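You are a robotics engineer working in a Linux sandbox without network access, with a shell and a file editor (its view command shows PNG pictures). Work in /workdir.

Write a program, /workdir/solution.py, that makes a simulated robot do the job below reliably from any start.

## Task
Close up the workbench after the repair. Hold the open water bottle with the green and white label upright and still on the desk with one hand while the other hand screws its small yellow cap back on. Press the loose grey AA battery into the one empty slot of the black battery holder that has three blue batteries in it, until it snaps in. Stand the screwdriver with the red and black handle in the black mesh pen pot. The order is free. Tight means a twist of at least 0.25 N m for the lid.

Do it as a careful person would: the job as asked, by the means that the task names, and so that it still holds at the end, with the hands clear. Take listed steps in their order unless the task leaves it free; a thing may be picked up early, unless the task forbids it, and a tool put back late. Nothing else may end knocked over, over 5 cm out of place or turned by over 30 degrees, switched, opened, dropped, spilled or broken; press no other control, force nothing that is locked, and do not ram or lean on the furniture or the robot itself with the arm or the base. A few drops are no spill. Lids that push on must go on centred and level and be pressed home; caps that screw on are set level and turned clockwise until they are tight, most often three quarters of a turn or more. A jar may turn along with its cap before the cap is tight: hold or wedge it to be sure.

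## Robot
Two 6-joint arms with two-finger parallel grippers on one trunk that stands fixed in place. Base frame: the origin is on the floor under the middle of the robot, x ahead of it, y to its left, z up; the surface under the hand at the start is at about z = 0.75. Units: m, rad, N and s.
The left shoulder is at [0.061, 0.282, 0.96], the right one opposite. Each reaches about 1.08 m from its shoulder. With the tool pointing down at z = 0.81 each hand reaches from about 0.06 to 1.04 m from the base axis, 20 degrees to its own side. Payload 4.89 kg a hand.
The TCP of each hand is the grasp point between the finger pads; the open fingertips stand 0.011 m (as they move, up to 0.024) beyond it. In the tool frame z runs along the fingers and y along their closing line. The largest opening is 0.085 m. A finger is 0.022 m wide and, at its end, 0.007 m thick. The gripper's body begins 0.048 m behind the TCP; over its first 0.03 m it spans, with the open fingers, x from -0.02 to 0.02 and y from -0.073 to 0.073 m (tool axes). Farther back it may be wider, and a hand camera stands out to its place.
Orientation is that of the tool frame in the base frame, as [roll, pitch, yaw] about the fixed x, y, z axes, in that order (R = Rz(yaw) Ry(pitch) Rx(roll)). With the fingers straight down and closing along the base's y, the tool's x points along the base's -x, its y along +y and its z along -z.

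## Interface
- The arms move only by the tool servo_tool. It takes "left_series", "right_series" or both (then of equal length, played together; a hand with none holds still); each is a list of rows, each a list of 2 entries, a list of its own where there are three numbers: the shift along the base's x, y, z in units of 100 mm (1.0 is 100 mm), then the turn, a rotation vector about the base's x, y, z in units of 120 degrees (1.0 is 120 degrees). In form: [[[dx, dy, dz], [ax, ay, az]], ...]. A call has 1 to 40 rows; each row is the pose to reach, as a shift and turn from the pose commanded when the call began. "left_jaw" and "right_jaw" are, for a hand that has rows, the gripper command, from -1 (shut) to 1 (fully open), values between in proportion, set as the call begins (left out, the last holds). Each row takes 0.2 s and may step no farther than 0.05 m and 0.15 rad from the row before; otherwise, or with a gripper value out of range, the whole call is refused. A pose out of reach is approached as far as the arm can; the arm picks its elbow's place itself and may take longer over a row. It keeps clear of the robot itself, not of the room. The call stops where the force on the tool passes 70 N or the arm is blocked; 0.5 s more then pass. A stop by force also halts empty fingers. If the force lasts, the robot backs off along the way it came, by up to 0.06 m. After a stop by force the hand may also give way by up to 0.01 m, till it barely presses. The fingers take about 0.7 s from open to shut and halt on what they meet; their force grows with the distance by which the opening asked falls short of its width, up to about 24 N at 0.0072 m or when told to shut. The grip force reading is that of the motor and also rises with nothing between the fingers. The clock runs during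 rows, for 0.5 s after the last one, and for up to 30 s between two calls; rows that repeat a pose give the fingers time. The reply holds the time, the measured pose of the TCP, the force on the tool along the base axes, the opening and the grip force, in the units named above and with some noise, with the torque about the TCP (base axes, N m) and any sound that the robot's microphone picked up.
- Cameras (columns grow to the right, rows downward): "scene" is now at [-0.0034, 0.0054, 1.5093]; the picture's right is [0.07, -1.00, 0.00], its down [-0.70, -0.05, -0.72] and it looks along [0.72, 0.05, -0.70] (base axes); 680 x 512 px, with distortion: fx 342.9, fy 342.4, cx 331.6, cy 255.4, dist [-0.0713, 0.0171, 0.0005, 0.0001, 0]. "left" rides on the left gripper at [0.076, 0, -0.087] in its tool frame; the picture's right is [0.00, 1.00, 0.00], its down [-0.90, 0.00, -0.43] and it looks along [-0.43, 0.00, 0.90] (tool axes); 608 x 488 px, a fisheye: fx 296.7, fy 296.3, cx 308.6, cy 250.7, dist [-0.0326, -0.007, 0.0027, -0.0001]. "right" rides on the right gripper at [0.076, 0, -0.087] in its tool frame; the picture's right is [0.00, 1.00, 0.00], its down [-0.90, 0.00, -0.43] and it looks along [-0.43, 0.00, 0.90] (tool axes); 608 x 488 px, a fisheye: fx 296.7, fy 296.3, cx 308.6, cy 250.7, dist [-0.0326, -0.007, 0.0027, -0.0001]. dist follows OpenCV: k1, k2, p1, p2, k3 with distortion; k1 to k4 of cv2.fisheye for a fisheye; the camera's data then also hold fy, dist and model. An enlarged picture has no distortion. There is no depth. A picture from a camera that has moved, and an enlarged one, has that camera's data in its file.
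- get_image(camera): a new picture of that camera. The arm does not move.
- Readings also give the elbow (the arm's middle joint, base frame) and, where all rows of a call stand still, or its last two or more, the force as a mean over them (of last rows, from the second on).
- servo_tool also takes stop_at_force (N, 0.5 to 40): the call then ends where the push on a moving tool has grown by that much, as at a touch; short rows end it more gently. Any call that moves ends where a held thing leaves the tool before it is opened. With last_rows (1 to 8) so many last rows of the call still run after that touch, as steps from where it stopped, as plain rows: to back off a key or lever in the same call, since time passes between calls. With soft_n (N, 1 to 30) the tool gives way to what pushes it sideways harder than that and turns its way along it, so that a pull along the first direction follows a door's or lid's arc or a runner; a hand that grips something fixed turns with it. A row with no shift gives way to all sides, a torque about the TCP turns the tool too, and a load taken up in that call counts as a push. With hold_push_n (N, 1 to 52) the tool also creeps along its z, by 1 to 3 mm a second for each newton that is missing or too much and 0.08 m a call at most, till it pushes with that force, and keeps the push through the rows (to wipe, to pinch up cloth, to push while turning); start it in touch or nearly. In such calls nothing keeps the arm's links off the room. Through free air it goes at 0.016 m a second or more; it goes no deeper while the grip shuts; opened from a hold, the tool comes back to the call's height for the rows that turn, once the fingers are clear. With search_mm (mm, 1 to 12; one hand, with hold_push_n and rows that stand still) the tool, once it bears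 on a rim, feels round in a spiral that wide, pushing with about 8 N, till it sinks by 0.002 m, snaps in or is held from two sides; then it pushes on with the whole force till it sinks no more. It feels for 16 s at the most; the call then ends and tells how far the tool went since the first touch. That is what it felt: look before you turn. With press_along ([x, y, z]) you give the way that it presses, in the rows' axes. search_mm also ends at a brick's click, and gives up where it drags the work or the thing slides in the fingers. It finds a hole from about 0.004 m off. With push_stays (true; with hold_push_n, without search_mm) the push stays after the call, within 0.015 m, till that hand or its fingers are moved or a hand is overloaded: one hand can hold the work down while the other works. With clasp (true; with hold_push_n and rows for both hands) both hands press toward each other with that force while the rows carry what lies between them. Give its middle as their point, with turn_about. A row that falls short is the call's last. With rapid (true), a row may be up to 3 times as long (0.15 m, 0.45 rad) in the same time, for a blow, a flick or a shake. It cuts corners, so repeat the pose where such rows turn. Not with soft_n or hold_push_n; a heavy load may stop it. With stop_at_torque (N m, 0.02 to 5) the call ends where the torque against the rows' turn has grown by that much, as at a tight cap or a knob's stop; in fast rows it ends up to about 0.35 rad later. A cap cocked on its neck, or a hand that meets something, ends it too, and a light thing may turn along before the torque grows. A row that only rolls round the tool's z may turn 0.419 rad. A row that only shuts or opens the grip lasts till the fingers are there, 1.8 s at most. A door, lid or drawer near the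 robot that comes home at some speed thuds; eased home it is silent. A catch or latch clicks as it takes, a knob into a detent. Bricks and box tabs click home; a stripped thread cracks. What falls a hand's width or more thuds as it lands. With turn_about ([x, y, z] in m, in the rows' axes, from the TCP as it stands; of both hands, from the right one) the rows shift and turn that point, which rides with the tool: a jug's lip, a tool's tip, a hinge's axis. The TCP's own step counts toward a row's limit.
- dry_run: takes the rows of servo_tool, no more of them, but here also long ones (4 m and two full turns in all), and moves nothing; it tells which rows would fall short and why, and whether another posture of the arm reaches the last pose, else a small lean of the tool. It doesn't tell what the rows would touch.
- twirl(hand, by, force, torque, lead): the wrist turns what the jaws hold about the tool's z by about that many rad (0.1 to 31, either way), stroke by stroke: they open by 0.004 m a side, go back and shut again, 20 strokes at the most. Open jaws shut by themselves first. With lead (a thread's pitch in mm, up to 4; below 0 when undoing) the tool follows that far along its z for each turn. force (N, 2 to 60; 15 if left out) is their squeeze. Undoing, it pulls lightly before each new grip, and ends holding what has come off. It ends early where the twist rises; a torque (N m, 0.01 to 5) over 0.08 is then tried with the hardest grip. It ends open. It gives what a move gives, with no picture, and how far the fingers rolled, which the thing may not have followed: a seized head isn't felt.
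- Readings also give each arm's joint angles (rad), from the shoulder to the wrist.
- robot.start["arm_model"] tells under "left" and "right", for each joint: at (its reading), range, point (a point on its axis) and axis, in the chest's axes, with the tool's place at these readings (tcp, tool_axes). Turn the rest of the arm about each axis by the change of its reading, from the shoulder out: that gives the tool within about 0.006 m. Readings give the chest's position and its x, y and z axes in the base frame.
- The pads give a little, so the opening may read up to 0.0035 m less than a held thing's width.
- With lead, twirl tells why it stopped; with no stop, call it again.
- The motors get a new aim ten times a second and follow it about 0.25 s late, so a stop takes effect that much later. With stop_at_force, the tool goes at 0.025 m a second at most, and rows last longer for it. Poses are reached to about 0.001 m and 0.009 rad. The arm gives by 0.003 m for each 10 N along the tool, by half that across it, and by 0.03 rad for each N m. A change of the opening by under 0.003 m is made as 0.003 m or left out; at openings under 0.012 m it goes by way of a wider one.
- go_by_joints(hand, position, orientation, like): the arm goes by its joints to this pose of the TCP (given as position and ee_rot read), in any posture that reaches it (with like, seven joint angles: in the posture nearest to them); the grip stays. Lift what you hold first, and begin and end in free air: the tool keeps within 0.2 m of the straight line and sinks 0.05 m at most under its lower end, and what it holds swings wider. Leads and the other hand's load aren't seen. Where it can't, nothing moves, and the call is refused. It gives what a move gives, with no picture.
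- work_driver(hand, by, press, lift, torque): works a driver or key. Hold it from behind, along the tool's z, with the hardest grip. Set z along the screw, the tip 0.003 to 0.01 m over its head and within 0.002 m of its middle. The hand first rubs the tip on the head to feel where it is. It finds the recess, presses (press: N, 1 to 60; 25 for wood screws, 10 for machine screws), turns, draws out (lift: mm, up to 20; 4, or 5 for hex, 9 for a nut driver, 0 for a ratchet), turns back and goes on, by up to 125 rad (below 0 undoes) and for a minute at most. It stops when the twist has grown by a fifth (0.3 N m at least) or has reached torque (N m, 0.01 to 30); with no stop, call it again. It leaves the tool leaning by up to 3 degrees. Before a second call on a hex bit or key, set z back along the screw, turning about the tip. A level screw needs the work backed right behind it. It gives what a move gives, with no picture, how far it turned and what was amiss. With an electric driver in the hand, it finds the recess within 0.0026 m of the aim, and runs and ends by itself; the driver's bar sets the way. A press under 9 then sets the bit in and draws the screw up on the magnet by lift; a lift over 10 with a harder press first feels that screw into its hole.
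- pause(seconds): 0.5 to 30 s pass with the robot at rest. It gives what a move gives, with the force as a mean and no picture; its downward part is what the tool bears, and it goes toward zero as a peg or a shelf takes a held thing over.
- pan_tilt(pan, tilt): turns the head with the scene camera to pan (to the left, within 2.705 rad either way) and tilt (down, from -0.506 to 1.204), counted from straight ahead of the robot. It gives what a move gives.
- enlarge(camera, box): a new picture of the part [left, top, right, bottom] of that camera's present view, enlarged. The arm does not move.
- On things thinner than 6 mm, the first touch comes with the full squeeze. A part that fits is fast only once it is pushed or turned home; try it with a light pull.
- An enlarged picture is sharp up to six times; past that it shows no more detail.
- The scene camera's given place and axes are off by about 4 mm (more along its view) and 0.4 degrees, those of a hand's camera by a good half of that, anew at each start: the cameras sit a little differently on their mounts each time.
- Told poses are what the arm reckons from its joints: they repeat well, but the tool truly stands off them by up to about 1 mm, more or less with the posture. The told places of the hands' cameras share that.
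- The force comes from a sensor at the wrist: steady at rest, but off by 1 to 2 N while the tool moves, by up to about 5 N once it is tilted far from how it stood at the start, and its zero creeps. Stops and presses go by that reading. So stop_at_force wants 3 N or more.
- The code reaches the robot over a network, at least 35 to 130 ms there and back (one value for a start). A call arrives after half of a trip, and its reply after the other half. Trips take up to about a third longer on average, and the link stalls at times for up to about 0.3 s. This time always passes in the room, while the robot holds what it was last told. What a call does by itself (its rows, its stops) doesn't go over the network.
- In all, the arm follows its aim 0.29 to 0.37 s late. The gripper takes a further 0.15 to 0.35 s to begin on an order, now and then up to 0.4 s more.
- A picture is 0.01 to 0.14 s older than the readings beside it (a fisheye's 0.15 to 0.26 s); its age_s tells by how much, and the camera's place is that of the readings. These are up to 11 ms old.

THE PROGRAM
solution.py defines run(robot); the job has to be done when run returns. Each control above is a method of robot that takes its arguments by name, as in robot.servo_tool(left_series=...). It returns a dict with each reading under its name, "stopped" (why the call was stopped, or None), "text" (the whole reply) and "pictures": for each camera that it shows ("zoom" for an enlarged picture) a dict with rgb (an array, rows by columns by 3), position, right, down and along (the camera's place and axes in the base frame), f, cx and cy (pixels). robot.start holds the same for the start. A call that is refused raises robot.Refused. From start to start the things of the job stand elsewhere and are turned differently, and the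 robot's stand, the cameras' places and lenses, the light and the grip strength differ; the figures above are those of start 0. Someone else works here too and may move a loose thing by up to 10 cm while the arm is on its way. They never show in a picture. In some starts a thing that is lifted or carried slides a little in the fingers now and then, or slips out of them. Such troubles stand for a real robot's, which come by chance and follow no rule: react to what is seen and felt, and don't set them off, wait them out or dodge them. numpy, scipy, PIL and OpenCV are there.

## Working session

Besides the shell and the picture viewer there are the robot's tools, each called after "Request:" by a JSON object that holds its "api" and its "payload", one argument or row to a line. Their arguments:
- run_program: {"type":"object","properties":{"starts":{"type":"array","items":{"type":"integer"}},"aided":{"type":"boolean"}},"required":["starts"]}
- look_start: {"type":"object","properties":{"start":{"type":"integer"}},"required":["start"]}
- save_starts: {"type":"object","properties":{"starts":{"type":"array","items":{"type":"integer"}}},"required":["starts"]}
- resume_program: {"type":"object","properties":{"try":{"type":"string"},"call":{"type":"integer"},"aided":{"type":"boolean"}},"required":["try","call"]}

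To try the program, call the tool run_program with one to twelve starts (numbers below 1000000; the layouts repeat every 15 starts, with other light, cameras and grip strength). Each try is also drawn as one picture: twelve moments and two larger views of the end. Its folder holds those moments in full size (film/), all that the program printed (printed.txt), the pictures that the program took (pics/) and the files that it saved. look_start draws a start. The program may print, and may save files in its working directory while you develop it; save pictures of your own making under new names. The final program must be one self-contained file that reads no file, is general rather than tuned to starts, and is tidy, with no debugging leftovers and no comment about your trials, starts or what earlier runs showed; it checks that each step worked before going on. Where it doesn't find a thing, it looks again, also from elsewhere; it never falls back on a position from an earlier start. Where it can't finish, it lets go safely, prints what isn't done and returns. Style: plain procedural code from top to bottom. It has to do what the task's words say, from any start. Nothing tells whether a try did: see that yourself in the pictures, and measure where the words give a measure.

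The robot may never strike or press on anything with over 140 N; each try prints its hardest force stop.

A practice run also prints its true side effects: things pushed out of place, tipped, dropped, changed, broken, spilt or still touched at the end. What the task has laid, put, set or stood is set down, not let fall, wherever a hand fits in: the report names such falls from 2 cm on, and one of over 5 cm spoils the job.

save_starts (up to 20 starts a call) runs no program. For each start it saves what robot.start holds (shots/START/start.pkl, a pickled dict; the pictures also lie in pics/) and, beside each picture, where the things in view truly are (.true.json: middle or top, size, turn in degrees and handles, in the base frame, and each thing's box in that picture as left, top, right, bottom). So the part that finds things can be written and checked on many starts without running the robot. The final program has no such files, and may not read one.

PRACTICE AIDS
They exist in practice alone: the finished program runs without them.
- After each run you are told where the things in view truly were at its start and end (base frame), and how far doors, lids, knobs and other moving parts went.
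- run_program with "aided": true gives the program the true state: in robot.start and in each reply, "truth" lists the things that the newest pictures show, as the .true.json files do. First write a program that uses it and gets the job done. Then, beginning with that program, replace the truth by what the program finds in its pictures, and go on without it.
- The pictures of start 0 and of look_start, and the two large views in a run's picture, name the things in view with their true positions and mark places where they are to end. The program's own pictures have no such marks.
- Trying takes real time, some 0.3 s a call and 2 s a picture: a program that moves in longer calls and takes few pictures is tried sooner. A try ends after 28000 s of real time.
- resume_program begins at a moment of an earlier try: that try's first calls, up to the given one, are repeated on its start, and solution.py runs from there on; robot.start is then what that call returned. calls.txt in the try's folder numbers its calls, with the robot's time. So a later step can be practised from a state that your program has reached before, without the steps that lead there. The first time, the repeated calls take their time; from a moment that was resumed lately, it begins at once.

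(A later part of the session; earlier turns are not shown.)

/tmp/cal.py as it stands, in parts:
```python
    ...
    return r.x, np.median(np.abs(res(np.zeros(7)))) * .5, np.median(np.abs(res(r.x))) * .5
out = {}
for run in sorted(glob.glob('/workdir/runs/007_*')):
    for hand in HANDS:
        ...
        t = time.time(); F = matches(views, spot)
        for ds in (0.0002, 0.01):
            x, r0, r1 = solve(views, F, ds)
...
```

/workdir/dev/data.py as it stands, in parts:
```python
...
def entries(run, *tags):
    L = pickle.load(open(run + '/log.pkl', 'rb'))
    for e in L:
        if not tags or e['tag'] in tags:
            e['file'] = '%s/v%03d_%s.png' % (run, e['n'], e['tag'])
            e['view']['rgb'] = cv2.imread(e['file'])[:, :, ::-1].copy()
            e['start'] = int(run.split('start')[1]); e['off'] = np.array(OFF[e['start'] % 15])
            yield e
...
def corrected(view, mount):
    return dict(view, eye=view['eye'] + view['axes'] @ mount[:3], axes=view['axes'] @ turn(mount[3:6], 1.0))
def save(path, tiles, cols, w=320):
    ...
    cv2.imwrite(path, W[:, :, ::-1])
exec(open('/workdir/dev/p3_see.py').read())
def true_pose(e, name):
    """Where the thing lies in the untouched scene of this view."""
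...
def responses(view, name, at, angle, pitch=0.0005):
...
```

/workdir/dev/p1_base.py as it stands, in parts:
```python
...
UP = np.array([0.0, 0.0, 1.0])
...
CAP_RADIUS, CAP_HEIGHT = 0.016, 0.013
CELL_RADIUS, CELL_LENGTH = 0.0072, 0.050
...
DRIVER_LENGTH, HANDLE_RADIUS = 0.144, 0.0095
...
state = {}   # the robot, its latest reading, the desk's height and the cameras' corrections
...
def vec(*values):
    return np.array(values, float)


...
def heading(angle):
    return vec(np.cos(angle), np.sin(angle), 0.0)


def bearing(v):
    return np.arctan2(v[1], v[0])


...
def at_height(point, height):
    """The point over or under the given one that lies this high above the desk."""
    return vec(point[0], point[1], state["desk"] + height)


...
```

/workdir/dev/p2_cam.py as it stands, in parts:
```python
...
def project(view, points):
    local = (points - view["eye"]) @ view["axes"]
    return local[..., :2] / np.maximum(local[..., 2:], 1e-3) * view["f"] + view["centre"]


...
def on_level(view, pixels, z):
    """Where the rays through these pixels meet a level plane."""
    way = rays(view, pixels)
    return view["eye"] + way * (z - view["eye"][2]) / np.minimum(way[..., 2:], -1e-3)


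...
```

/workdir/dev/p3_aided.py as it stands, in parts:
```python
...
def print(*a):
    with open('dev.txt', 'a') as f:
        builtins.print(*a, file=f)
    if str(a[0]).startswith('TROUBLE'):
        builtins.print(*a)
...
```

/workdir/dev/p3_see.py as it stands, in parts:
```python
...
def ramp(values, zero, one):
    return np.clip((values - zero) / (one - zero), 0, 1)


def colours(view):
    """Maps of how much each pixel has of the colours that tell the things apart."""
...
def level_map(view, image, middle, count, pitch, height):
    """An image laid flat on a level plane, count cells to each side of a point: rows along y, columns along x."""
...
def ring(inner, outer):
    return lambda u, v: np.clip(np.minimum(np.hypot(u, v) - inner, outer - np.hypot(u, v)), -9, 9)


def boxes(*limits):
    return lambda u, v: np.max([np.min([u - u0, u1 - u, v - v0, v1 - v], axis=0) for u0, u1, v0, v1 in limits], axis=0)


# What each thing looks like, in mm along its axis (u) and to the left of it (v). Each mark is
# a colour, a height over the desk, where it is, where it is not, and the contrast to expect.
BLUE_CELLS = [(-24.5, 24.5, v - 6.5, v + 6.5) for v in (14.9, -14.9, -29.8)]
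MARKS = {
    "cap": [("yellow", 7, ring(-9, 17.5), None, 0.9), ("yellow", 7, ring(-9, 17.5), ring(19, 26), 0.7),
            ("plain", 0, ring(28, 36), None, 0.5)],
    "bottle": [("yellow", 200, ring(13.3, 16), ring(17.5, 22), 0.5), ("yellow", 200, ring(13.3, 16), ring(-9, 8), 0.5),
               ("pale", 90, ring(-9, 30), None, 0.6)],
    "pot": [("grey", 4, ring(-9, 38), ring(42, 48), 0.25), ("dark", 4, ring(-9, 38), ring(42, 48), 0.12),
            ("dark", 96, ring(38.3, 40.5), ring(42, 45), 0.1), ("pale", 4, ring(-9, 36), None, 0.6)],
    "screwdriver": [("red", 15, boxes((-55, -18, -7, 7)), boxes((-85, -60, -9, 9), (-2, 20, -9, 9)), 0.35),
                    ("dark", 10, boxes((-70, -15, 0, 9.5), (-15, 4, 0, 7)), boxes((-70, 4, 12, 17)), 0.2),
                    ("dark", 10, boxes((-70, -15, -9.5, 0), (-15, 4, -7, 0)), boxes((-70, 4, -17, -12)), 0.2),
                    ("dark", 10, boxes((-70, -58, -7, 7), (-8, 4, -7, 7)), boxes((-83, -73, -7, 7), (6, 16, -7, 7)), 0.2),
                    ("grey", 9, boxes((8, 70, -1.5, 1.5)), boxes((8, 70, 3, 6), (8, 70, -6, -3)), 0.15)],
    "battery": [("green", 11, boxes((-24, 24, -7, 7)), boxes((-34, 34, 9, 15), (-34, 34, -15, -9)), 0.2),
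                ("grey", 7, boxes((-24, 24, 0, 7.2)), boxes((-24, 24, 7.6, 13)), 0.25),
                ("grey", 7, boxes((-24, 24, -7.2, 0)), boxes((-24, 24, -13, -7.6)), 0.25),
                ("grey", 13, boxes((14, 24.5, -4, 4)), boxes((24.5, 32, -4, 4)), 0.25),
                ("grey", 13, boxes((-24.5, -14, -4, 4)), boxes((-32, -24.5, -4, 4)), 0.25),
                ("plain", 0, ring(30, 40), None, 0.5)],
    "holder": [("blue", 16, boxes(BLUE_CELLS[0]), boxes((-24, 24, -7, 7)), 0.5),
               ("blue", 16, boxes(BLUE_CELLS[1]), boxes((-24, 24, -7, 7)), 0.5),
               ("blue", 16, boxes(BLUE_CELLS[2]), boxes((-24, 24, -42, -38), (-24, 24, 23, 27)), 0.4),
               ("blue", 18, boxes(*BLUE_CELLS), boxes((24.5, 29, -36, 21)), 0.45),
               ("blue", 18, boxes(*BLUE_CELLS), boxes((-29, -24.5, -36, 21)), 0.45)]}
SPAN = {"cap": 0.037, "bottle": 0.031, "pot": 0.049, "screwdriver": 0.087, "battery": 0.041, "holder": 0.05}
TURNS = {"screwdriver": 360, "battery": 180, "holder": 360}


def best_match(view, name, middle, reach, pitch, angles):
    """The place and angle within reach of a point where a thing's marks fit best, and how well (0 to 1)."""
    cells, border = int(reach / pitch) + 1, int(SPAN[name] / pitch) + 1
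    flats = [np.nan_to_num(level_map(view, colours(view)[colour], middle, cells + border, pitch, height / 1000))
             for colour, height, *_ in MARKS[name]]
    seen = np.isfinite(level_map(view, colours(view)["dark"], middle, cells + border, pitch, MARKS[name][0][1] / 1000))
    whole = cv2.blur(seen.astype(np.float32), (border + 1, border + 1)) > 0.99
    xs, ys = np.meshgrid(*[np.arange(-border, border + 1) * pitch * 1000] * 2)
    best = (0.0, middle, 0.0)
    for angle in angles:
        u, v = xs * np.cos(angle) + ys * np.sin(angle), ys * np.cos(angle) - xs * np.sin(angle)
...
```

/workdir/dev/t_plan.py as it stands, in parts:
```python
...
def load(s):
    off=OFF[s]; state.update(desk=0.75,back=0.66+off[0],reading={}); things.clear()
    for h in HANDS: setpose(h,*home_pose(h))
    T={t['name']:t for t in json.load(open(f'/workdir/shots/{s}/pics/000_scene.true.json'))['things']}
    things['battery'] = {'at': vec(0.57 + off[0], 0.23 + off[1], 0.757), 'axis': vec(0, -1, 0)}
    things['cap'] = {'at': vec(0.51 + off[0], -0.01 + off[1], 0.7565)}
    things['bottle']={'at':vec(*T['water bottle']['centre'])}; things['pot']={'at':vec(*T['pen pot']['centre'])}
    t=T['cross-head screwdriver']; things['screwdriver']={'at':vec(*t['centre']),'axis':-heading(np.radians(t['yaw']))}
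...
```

```bash
cd /workdir && python - <<'E'
src = open('dev/p3_see.py').read()
head = src[:src.index('# What each thing looks like')]
tail = '''# What each thing looks like, in mm along its axis (u) and to the left of it (v). Each mark is
# a colour, a height over the desk, where it is, where it is not, and the least contrast that counts.
BLUE_CELLS = [(-24.5, 24.5, v - 6.5, v + 6.5) for v in (14.9, -14.9, -29.8)]
MARKS = {
    "cap": [("yellow", 7, ring(-9, 17.5), ring(19, 28), 0.3), ("plain", 3, ring(23, 34), ring(-9, 14), 0.3)],
    "bottle": [("yellow", 200, ring(13.3, 16), ring(17.5, 24), 0.15), ("yellow", 200, ring(13.3, 16), ring(-9, 8), 0.15),
               ("pale", 90, ring(-9, 30), None, 0.2)],
    "pot": [("grey", 4, ring(-9, 38), ring(42, 48), 0.1), ("dark", 96, ring(38.3, 40.5), ring(42, 45), 0.03),
            ("pale", 4, ring(-9, 36), None, 0.2)],
    "screwdriver": [("red", 15, boxes((-55, -18, -7, 7)), boxes((-85, -60, -9, 9), (-2, 20, -9, 9)), 0.1),
                    ("dark", 10, boxes((-70, -15, -9.5, 9.5), (-15, 4, -7, 7)),
                     boxes((-70, 4, 12, 17), (-70, 4, -17, -12), (-83, -73, -9, 9), (6, 16, -9, 9)), 0.06),
                    ("grey", 9, boxes((8, 70, -1.5, 1.5)), boxes((8, 70, 3, 6), (8, 70, -6, -3)), 0.06)],
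    "battery": [("green", 11, boxes((-24, 24, -7, 7)), boxes((-34, 34, 9, 15), (-34, 34, -15, -9)), 0.05),
                ("grey", 7, boxes((-24, 24, -7.2, 7.2)), boxes((-24, 24, 7.6, 13), (-24, 24, -13, -7.6)), 0.08),
                ("grey", 13, boxes((14, 24.5, -4, 4), (-24.5, -14, -4, 4)),
                 boxes((24.5, 32, -4, 4), (-32, -24.5, -4, 4)), 0.08),
                ("plain", 0, ring(30, 40), None, 0.2)],
    "holder": [("blue", 16, boxes(*BLUE_CELLS[:2]), boxes((-24, 24, -7, 7)), 0.15),
               ("blue", 16, boxes(*BLUE_CELLS[::2]), boxes((-24, 24, -42, -38), (-24, 24, 23, 27)), 0.15),
               ("blue", 18, boxes(*BLUE_CELLS), boxes((24.5, 29, -36, 21), (-29, -24.5, -36, 21)), 0.15),
               ("plain", 16, boxes((-24, 24, -6, 6)), None, 0.2)]}
SPAN = {"cap": 0.035, "bottle": 0.031, "pot": 0.049, "screwdriver": 0.087, "battery": 0.041, "holder": 0.05}
TURNS = {"screwdriver": 360, "battery": 180, "holder": 360}


def mean_and_spread(flat, area):
    kernel = (area / area.sum()).astype(np.float32)
    mean = cv2.filter2D(flat, -1, kernel)
    return mean, np.maximum(cv2.filter2D(flat ** 2, -1, kernel) - mean ** 2, 0)


def matches(view, name, middle, reach, pitch, angles, count=1):
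    """The best fits (0 to 1) of a thing's marks within reach of a point, each with its place and angle."""
    cells, border = int(reach / pitch), int(SPAN[name] / pitch) + 1
    flats = [level_map(view, colours(view)[colour], middle, cells + border, pitch, height / 1000)
             for colour, height, *_ in MARKS[name]]
    in_view = cv2.blur(np.isfinite(flats[0]).astype(np.float32), (border + 1, border + 1)) > 0.99
    flats = np.nan_to_num(flats)
    xs, ys = np.meshgrid(*[np.arange(-border, border + 1) * pitch * 1000] * 2)
    fits = np.array([in_view] * len(angles), np.float32)
    for fit, angle in zip(fits, angles):
        u, v = xs * np.cos(angle) + ys * np.sin(angle), ys * np.cos(angle) - xs * np.sin(angle)
        for flat, (_, _, inside, outside, least) in zip(flats, MARKS[name]):
            (high, spread), (low, other) = [mean_and_spread(flat, ramp(shape(u, v), -500 * pitch, 500 * pitch))
                                            if shape else (0, 0) for shape in (inside, outside)]
            fit *= np.maximum(high - low, 0) / np.sqrt((high - low) ** 2 + 2 * (spread + other) + least ** 2)
    fits = fits[:, border:-border, border:-border]
    best, found = fits.max(axis=0), []
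    for _ in range(count):
        _, peak, _, (column, row) = cv2.minMaxLoc(best)
        found.append((peak, middle + pitch * vec(column - cells, row - cells, 0), angles[fits[:, row, column].argmax()]))
        cv2.circle(best, (column, row), int(0.02 / pitch), 0, -1)
    return found


def detect(view, name, middle, reach):
    """The best find of a thing within reach of a point: how sure it is, and its place and axis."""
    turns = name in TURNS
    found = matches(view, name, middle, reach, 0.0022 if turns else 0.0015, np.radians(np.arange(0, TURNS.get(name, 1), 10)), 4)
    for pitch, spread in ((0.001, 2.5), (0.0004, 0.8)):
        found = [matches(view, name, at, 4.5 * pitch, pitch, angle + np.radians(spread * np.arange(-2 * turns, 2 * turns + 1)))[0]
                 for fit, at, angle in found if fit >= 0.3 * found[0][0]]
        found = [max(found, key=lambda find: find[0])]
    sure, at, angle = found[0]
    height = {"cap": CAP_HEIGHT / 2, "battery": CELL_RADIUS, "screwdriver": HANDLE_RADIUS, "holder": 0.012}
    return sure, {"at": at_height(at, height.get(name, 0.0)), "axis": heading(angle) if turns else UP}
'''
open('dev/p3_see.py','w').write(head+tail)
E
sed -i "s#runs/007_\*#runs/01[5]_*#; s#for ds in (0.0002, 0.01):#for ds in (0.0002,):#; s#^out = {}#out = pickle.load(open('/tmp/mounts.pkl','rb'))#" /tmp/cal.py; rm -rf runs/015_start26; python /tmp/cal.py | cut -c1-120
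cat > /tmp/ev.py <<'E'
exec(open('/workdir/dev/data.py').read())
import time
M = pickle.load(open('/tmp/mounts.pkl','rb'))
names = sys.argv[1].split(',')
for name in names:
  for kind in sys.argv[2].split(','):
    hits, miss, false = [], [], []
    t0=time.time(); n=0
    for run in sorted(glob.glob('/workdir/runs/' + ('015_*' if kind in ('survey','tour') else '007_*'))):
        for e in entries(run, kind+'_'+name, kind):
            cam=e['view']['camera']; v = corrected(e['view'], M[run, cam]) if cam!='scene' else e['view']
            state['desk']=0.75+(M[run,cam][6] if cam!='scene' else 0)
            at, yaw = true_pose(e, name)
            if at is None: continue
            px = project(v, at_height(at, MARKS[name][0][1]/1000)); h,w = v['rgb'].shape[:2]
            vis = 45<px[0]<w-45 and 45<px[1]<h-45
            mid = at+vec(.004,-.003,0) if kind in('near','wide') else on_level(v, v['centre'], .75+MARKS[name][0][1]/1000)
            s, th = detect(v, name, mid, {'near':0.015,'wide':0.12}.get(kind,0.28)); n+=1
            d = (th['at']-at)[:2]*1000; k=1+(name!='battery'); da = (np.degrees(bearing(th['axis']))-yaw+90*k)%(180*k)-90*k
            tag='%d.%d'%(e['start'],e['n'])
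            if np.linalg.norm(d)<(25 if cam=='scene' else 10): hits.append((s, tag, np.linalg.norm(d), abs(da)*(name in TURNS)))
            else:
                false.append((s, tag + ('b' if th['at'][0] > 0.67+e['off'][0] else '')))
                if vis: miss.append(tag)
    hits.sort(); false.sort(reverse=True)
    print(name, kind, '%.1fs'%((time.time()-t0)/max(n,1)), len(hits), 'hits', ' '.join('%s:%.2f'%(h[1],h[0]) for h in hits[:4]), 'med %.2f'%np.median([h[0] for h in hits] or [0]), 'err med %.1f max %.1f ang %.0f'%(np.median([h[2] for h in hits] or [0]), max([h[2] for h in hits] or [0]), max([h[3] for h in hits] or [0])), '| false', ' '.join('%s:%.2f'%(f[1],f[0]) for f in false[:3]), '| miss', ' '.join(miss), flush=True)
E
(python /tmp/ev.py cap,bottle,pot,battery near,wide,survey,tour > /tmp/o1.txt &  python /tmp/ev.py screwdriver,holder near,wide,survey,tour > /tmp/o2.txt; wait; cat /tmp/o1.txt /tmp/o2.txt)
```

```text
start17 left 3007 tool mm [ 0.5  2.4 -3.7] deg [ 0.09 -0.12  0.23] desk 0.2 res 0.96 -> 0.11 2.3s
start17 right 2470 tool mm [ 2.  -0.8 -0.4] deg [ 0.13 -0.05  0.28] desk -0.7 res 1.37 -> 0.12 2.2s
start18 left 3085 tool mm [0.4 1.2 1.5] deg [-0.39  0.05  0.26] desk -0.4 res 1.60 -> 0.23 2.1s
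start18 right 2622 tool mm [-0.1 -2.5 -0.3] deg [-0.27  0.16  0.14] desk -0.9 res 2.18 -> 0.16 2.1s
start19 left 2311 tool mm [-1.7 -1.2 -0.8] deg [-0.23 -0.15 -0.31] desk 0.1 res 2.37 -> 0.18 2.1s
start19 right 3160 tool mm [-0.7 -1.8  0.4] deg [ 0.1  -0.14 -0.07] desk -1.1 res 2.08 -> 0.15 2.0s
start20 left 2652 tool mm [ 3.1  3.2 -1.7] deg [-0.25 -0.12 -0.02] desk 0.2 res 1.58 -> 0.22 2.1s
start20 right 3180 tool mm [-0.5  0.   2.6] deg [ 0.17 -0.05  0.04] desk -2.2 res 0.57 -> 0.16 2.1s
start22 left 1794 tool mm [ 2.6  3.3 -4.4] deg [ 0.24 -0.31  0.13] desk -0.4 res 1.69 -> 0.17 1.9s
start22 right 3156 tool mm [ 3.6  5.1 -6.6] deg [-0.18 -0.27  0.23] desk -1.6 res 2.27 -> 0.26 2.0s
start25 left 2677 tool mm [-2.3  0.2  1.7] deg [0.04 0.2  0.04] desk -0.0 res 0.97 -> 0.14 2.0s
start25 right 2659 tool mm [-0.1 -1.1 -4.1] deg [ 0.09 -0.13  0.46] desk -0.0 res 0.79 -> 0.14 2.0s
start28 left 2415 tool mm [-0.4  0.6 -0.9] deg [ 0.07 -0.33  0.12] desk -0.6 res 1.20 -> 0.11 2.0s
start28 right 3192 tool mm [-1.7  2.2  1.7] deg [ 0.11 -0.3   0.11] desk -0.6 res 0.23 -> 0.18 2.0s
Still running in the background as job /tmp/bash_jobs.1000/90d365fc2c46 (pid 2509).
```

```bash
cat /tmp/o1.txt /tmp/o2.txt; nproc; uptime; python -c "import cv2; print(cv2.__version__, cv2.getNumThreads())"
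```

```text
cap near 0.1s 6 hits 1.16:0.83 9.16:0.84 7.16:0.84 6.16:0.85 med 0.85 err med 0.6 max 1.6 ang 0 | false  | miss 
cap wide 0.1s 6 hits 1.15:0.82 9.15:0.87 7.15:0.88 0.15:0.89 med 0.89 err med 0.5 max 1.7 ang 0 | false  | miss 
cap survey 0.1s 8 hits 17.1:0.85 17.4:0.87 22.1:0.89 20.1:0.89 med 0.89 err med 5.7 max 11.0 ang 0 | false 25.4b:0.52 20.4b:0.50 18.4b:0.47 | miss 
cap tour 0.2s 0 hits  med 0.00 err med 0.0 max 0.0 ang 0 | false 22.21b:0.43 17.22b:0.40 18.22b:0.40 | miss 17.11 17.20 18.11 18.20 19.11 19.20 20.11 20.20 22.11 22.20 25.11 25.20 28.11 28.20
bottle near 0.1s 11 hits 7.20:0.14 9.20:0.15 7.14:0.22 1.20:0.24 med 0.27 err med 1.2 max 2.3 ang 0 | false 9.19:0.00 8.19:0.00 7.19:0.00 | miss 0.19 1.19 7.19 8.19 9.19
bottle wide 0.1s 9 hits 0.18:0.07 9.18:0.08 7.13:0.17 8.18:0.19 med 0.23 err med 1.6 max 5.5 ang 0 | false 1.18:0.06 7.18:0.00 | miss 1.18 7.18
bottle survey 0.2s 11 hits 17.4:0.49 18.1:0.50 18.4:0.53 25.4:0.55 med 0.56 err med 4.0 max 8.9 ang 0 | false 28.4b:0.25 28.3b:0.24 25.3b:0.20 | miss 
bottle tour 0.2s 6 hits 20.11:0.23 18.20:0.27 17.20:0.27 25.11:0.30 med 0.29 err med 1.5 max 2.5 ang 0 | false 17.14b:0.30 18.14b:0.29 20.14b:0.26 | miss 
pot near 0.1s 5 hits 1.37:0.40 0.42:0.44 9.37:0.45 8.37:0.47 med 0.45 err med 1.1 max 1.5 ang 0 | false 9.42:0.00 8.42:0.00 1.44:0.00 | miss 
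pot wide 0.2s 5 hits 1.36:0.36 9.36:0.43 0.41:0.45 8.36:0.47 med 0.45 err med 1.1 max 1.8 ang 0 | false 8.41:0.05 1.43:0.03 9.41:0.02 | miss 
pot survey 0.3s 9 hits 18.1:0.22 17.4:0.22 18.0:0.25 25.4:0.25 med 0.30 err med 4.7 max 7.2 ang 0 | false 19.5b:0.20 18.5b:0.17 20.5b:0.16 | miss 
pot tour 0.3s 7 hits 18.20:0.11 17.22:0.33 17.20:0.42 22.22:0.45 med 0.45 err med 2.0 max 3.0 ang 0 | false 25.11:0.14 19.12b:0.12 28.12b:0.12 | miss 20.22 28.22
battery near 0.5s 6 hits 7.31:0.30 7.29:0.32 1.29:0.33 0.29:0.35 med 0.34 err med 0.7 max 1.3 ang 1 | false  | miss 
battery wide 0.7s 6 hits 7.30:0.40 1.28:0.40 7.28:0.42 8.28:0.43 med 0.42 err med 0.9 max 1.5 ang 1 | false  | miss 
battery survey 1.8s 9 hits 19.2:0.22 25.2:0.30 20.1:0.31 20.2:0.31 med 0.35 err med 5.5 max 10.6 ang 3 | false 20.5b:0.31 25.1:0.30 20.0b:0.29 | miss 19.1 22.2
battery tour 1.7s 14 hits 25.13:0.34 25.11:0.39 18.13:0.41 20.11:0.44 med 0.46 err med 1.2 max 2.7 ang 1 | false 17.23b:0.46 20.23b:0.45 18.23b:0.43 | miss 
screwdriver near 1.6s 4 hits 0.39:0.41 8.39:0.45 9.39:0.51 1.39:0.53 med 0.48 err med 2.5 max 3.5 ang 2 | false  | miss 
screwdriver wide 2.2s 4 hits 0.38:0.48 8.38:0.61 9.38:0.64 1.38:0.72 med 0.63 err med 2.4 max 4.4 ang 2 | false  | miss 
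screwdriver survey 3.2s 8 hits 17.1:0.32 25.0:0.33 25.1:0.33 22.1:0.34 med 0.36 err med 6.1 max 9.8 ang 3 | false 20.0b:0.24 17.5b:0.24 20.5b:0.23 | miss 17.0
screwdriver tour 3.2s 2 hits 25.20:0.45 25.22:0.55 med 0.50 err med 3.6 max 3.6 ang 1 | false 18.21b:0.16 17.22b:0.16 17.23b:0.16 | miss 17.22 18.20 18.22 19.20 19.22 20.20 20.22 22.20 28.20 28.22
holder near 0.9s 9 hits 9.27:0.35 7.27:0.36 8.27:0.37 1.27:0.39 med 0.50 err med 1.5 max 3.0 ang 0 | false  | miss 
holder wide 1.5s 5 hits 7.26:0.32 1.26:0.33 9.26:0.34 8.26:0.35 med 0.34 err med 0.6 max 1.8 ang 1 | false  | miss 
holder survey 3.6s 0 hits  med 0.00 err med 0.0 max 0.0 ang 0 | false 28.0b:0.25 28.5b:0.25 18.5b:0.24 | miss 17.3 18.3 19.3 20.2 20.3 22.2 22.3 25.3 28.2 28.3
2
 06:57:14 up  2:02,  0 users,  load average: 1.00, 1.16, 0.84
4.12.0 2
```

```bash
cd /workdir && cat > /tmp/v.py <<'E'
exec(open('/workdir/dev/data.py').read())
M = pickle.load(open('/tmp/mounts.pkl','rb'))
T=[]
for s, ns in ((18,(11,12,13,14,20,22,23)),(20,(0,3,5))):
    run='/workdir/runs/015_start%d'%s
    for e in entries(run):
        if e['n'] in ns:
            v=e['view']; im=v['rgb'].copy()
            for name,col in (('battery',(0,255,0)),('screwdriver',(255,0,0)),('holder',(0,200,255)),('bottle',(255,255,0)),('pot',(255,255,255))):
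                h=MARKS[name][0][1]/1000
                sure,th=detect(v,name,on_level(v,v['centre'],.75+h),0.28)
                if sure>0.14:
                    c=tuple(project(v,at_height(th['at'],h)).astype(int)); cv2.circle(im,c,36,col,2); cv2.putText(im,'%s %.2f'%(name[:3],sure),(c[0]-50,c[1]-40),0,0.9,col,2)
            T.append(im)
save('/tmp/m1.png',T,5,360)
E
python /tmp/v.py; tail -n1 /tmp/o2.txt
```

```text
holder survey 3.6s 0 hits  med 0.00 err med 0.0 max 0.0 ang 0 | false 28.0b:0.25 28.5b:0.25 18.5b:0.24 | miss 17.3 18.3 19.3 20.2 20.3 22.2 22.3 25.3 28.2 28.3
```

View /tmp/m1.png

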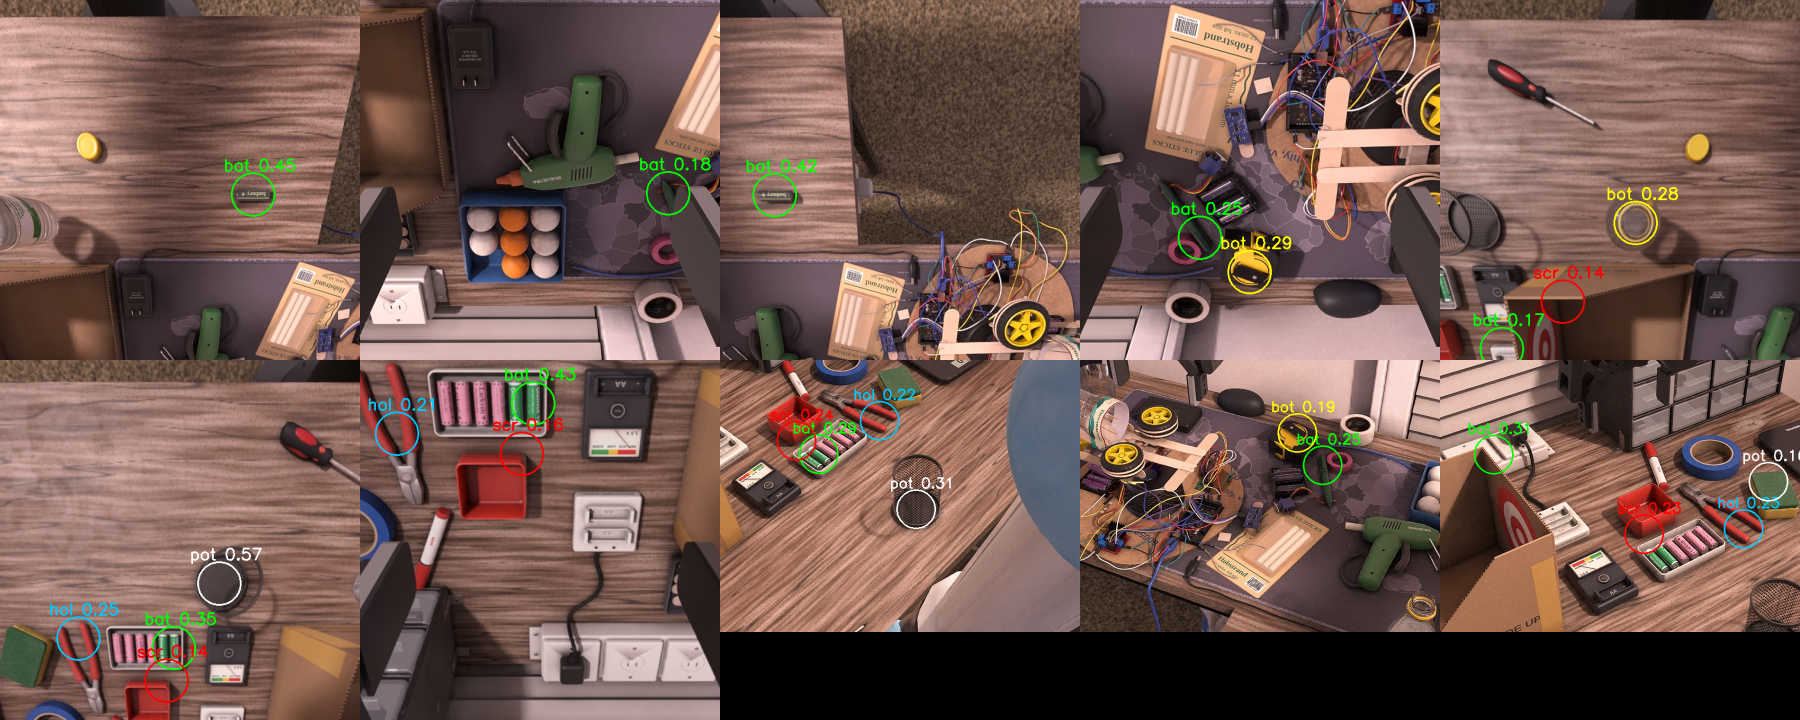

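```bash
cd /workdir && cat > /tmp/v.py <<'E'
exec(open('/workdir/dev/data.py').read())
M = pickle.load(open('/tmp/mounts.pkl','rb'))
T=[]
run='/workdir/runs/015_start18'
for e in entries(run):
    if e['n'] in (11,20,22,14):
        v=e['view']; im=v['rgb'].copy()
        print(e['n'], v['f'], v['centre'], np.round(v['axes'][:,2],2), np.round(v['eye'],3), im.shape)
        for name in ('cap','screwdriver','battery','pot','holder'):
            at,yaw=true_pose(e,name)
            c=tuple(project(v,at_height(at,0.008)).astype(int)); cv2.drawMarker(im,c,(0,255,255),cv2.MARKER_CROSS,30,2)
            if 0<c[0]<608 and 0<c[1]<608: print('  ',name, np.round(responses(v,name,at,np.radians(yaw)),2).tolist())
        T.append(im)
save('/tmp/m1.png',T,4,420)
E
python /tmp/v.py; tail -n1 /tmp/o2.txt
```

```text
11 [418.6 418.6] [305.6 575.7] [ 0.43 -0.   -0.9 ] [0.453 0.119 1.196] (608, 608, 3)
   cap [[0.6700000166893005, 0.7300000190734863], [0.8799999952316284, 0.8999999761581421]]
   battery [[0.3, 0.52], [0.13, 0.35], [0.24, 0.75], [1.0, 1.0]]
14 [651.1 651.1] [302.7 214.2] [ 0.43 -0.   -0.9 ] [0.453 0.42  1.197] (608, 608, 3)
   holder [[0.08, 0.12], [0.16, 0.31], [0.32, 0.56], [0.52, 1.0]]
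20 [418.6 418.6] [305.6 575.7] [ 0.43  0.   -0.9 ] [ 0.454 -0.121  1.196] (608, 608, 3)
   cap [[0.8799999952316284, 0.8999999761581421], [1.0, 1.0]]
   screwdriver [[0.41999998688697815, 0.550000011920929], [0.28999999165534973, 0.800000011920929], [0.17000000178813934, 0.6200000047683716]]
   pot [[0.21, 0.75], [-0.02, -0.05], [0.99, 1.0]]
22 [418.6 418.6] [302.7 575.6] [ 0.43 -0.   -0.9 ] [ 0.454 -0.42   1.196] (608, 608, 3)
   screwdriver [[0.46000000834465027, 0.5600000023841858], [0.25, 0.7699999809265137], [0.12999999523162842, 0.27000001072883606]]
   pot [[0.26, 0.88], [0.07, 0.42], [1.0, 1.0]]
holder survey 3.6s 0 hits  med 0.00 err med 0.0 max 0.0 ang 0 | false 28.0b:0.25 28.5b:0.25 18.5b:0.24 | miss 17.3 18.3 19.3 20.2 20.3 22.2 22.3 25.3 28.2 28.3
```

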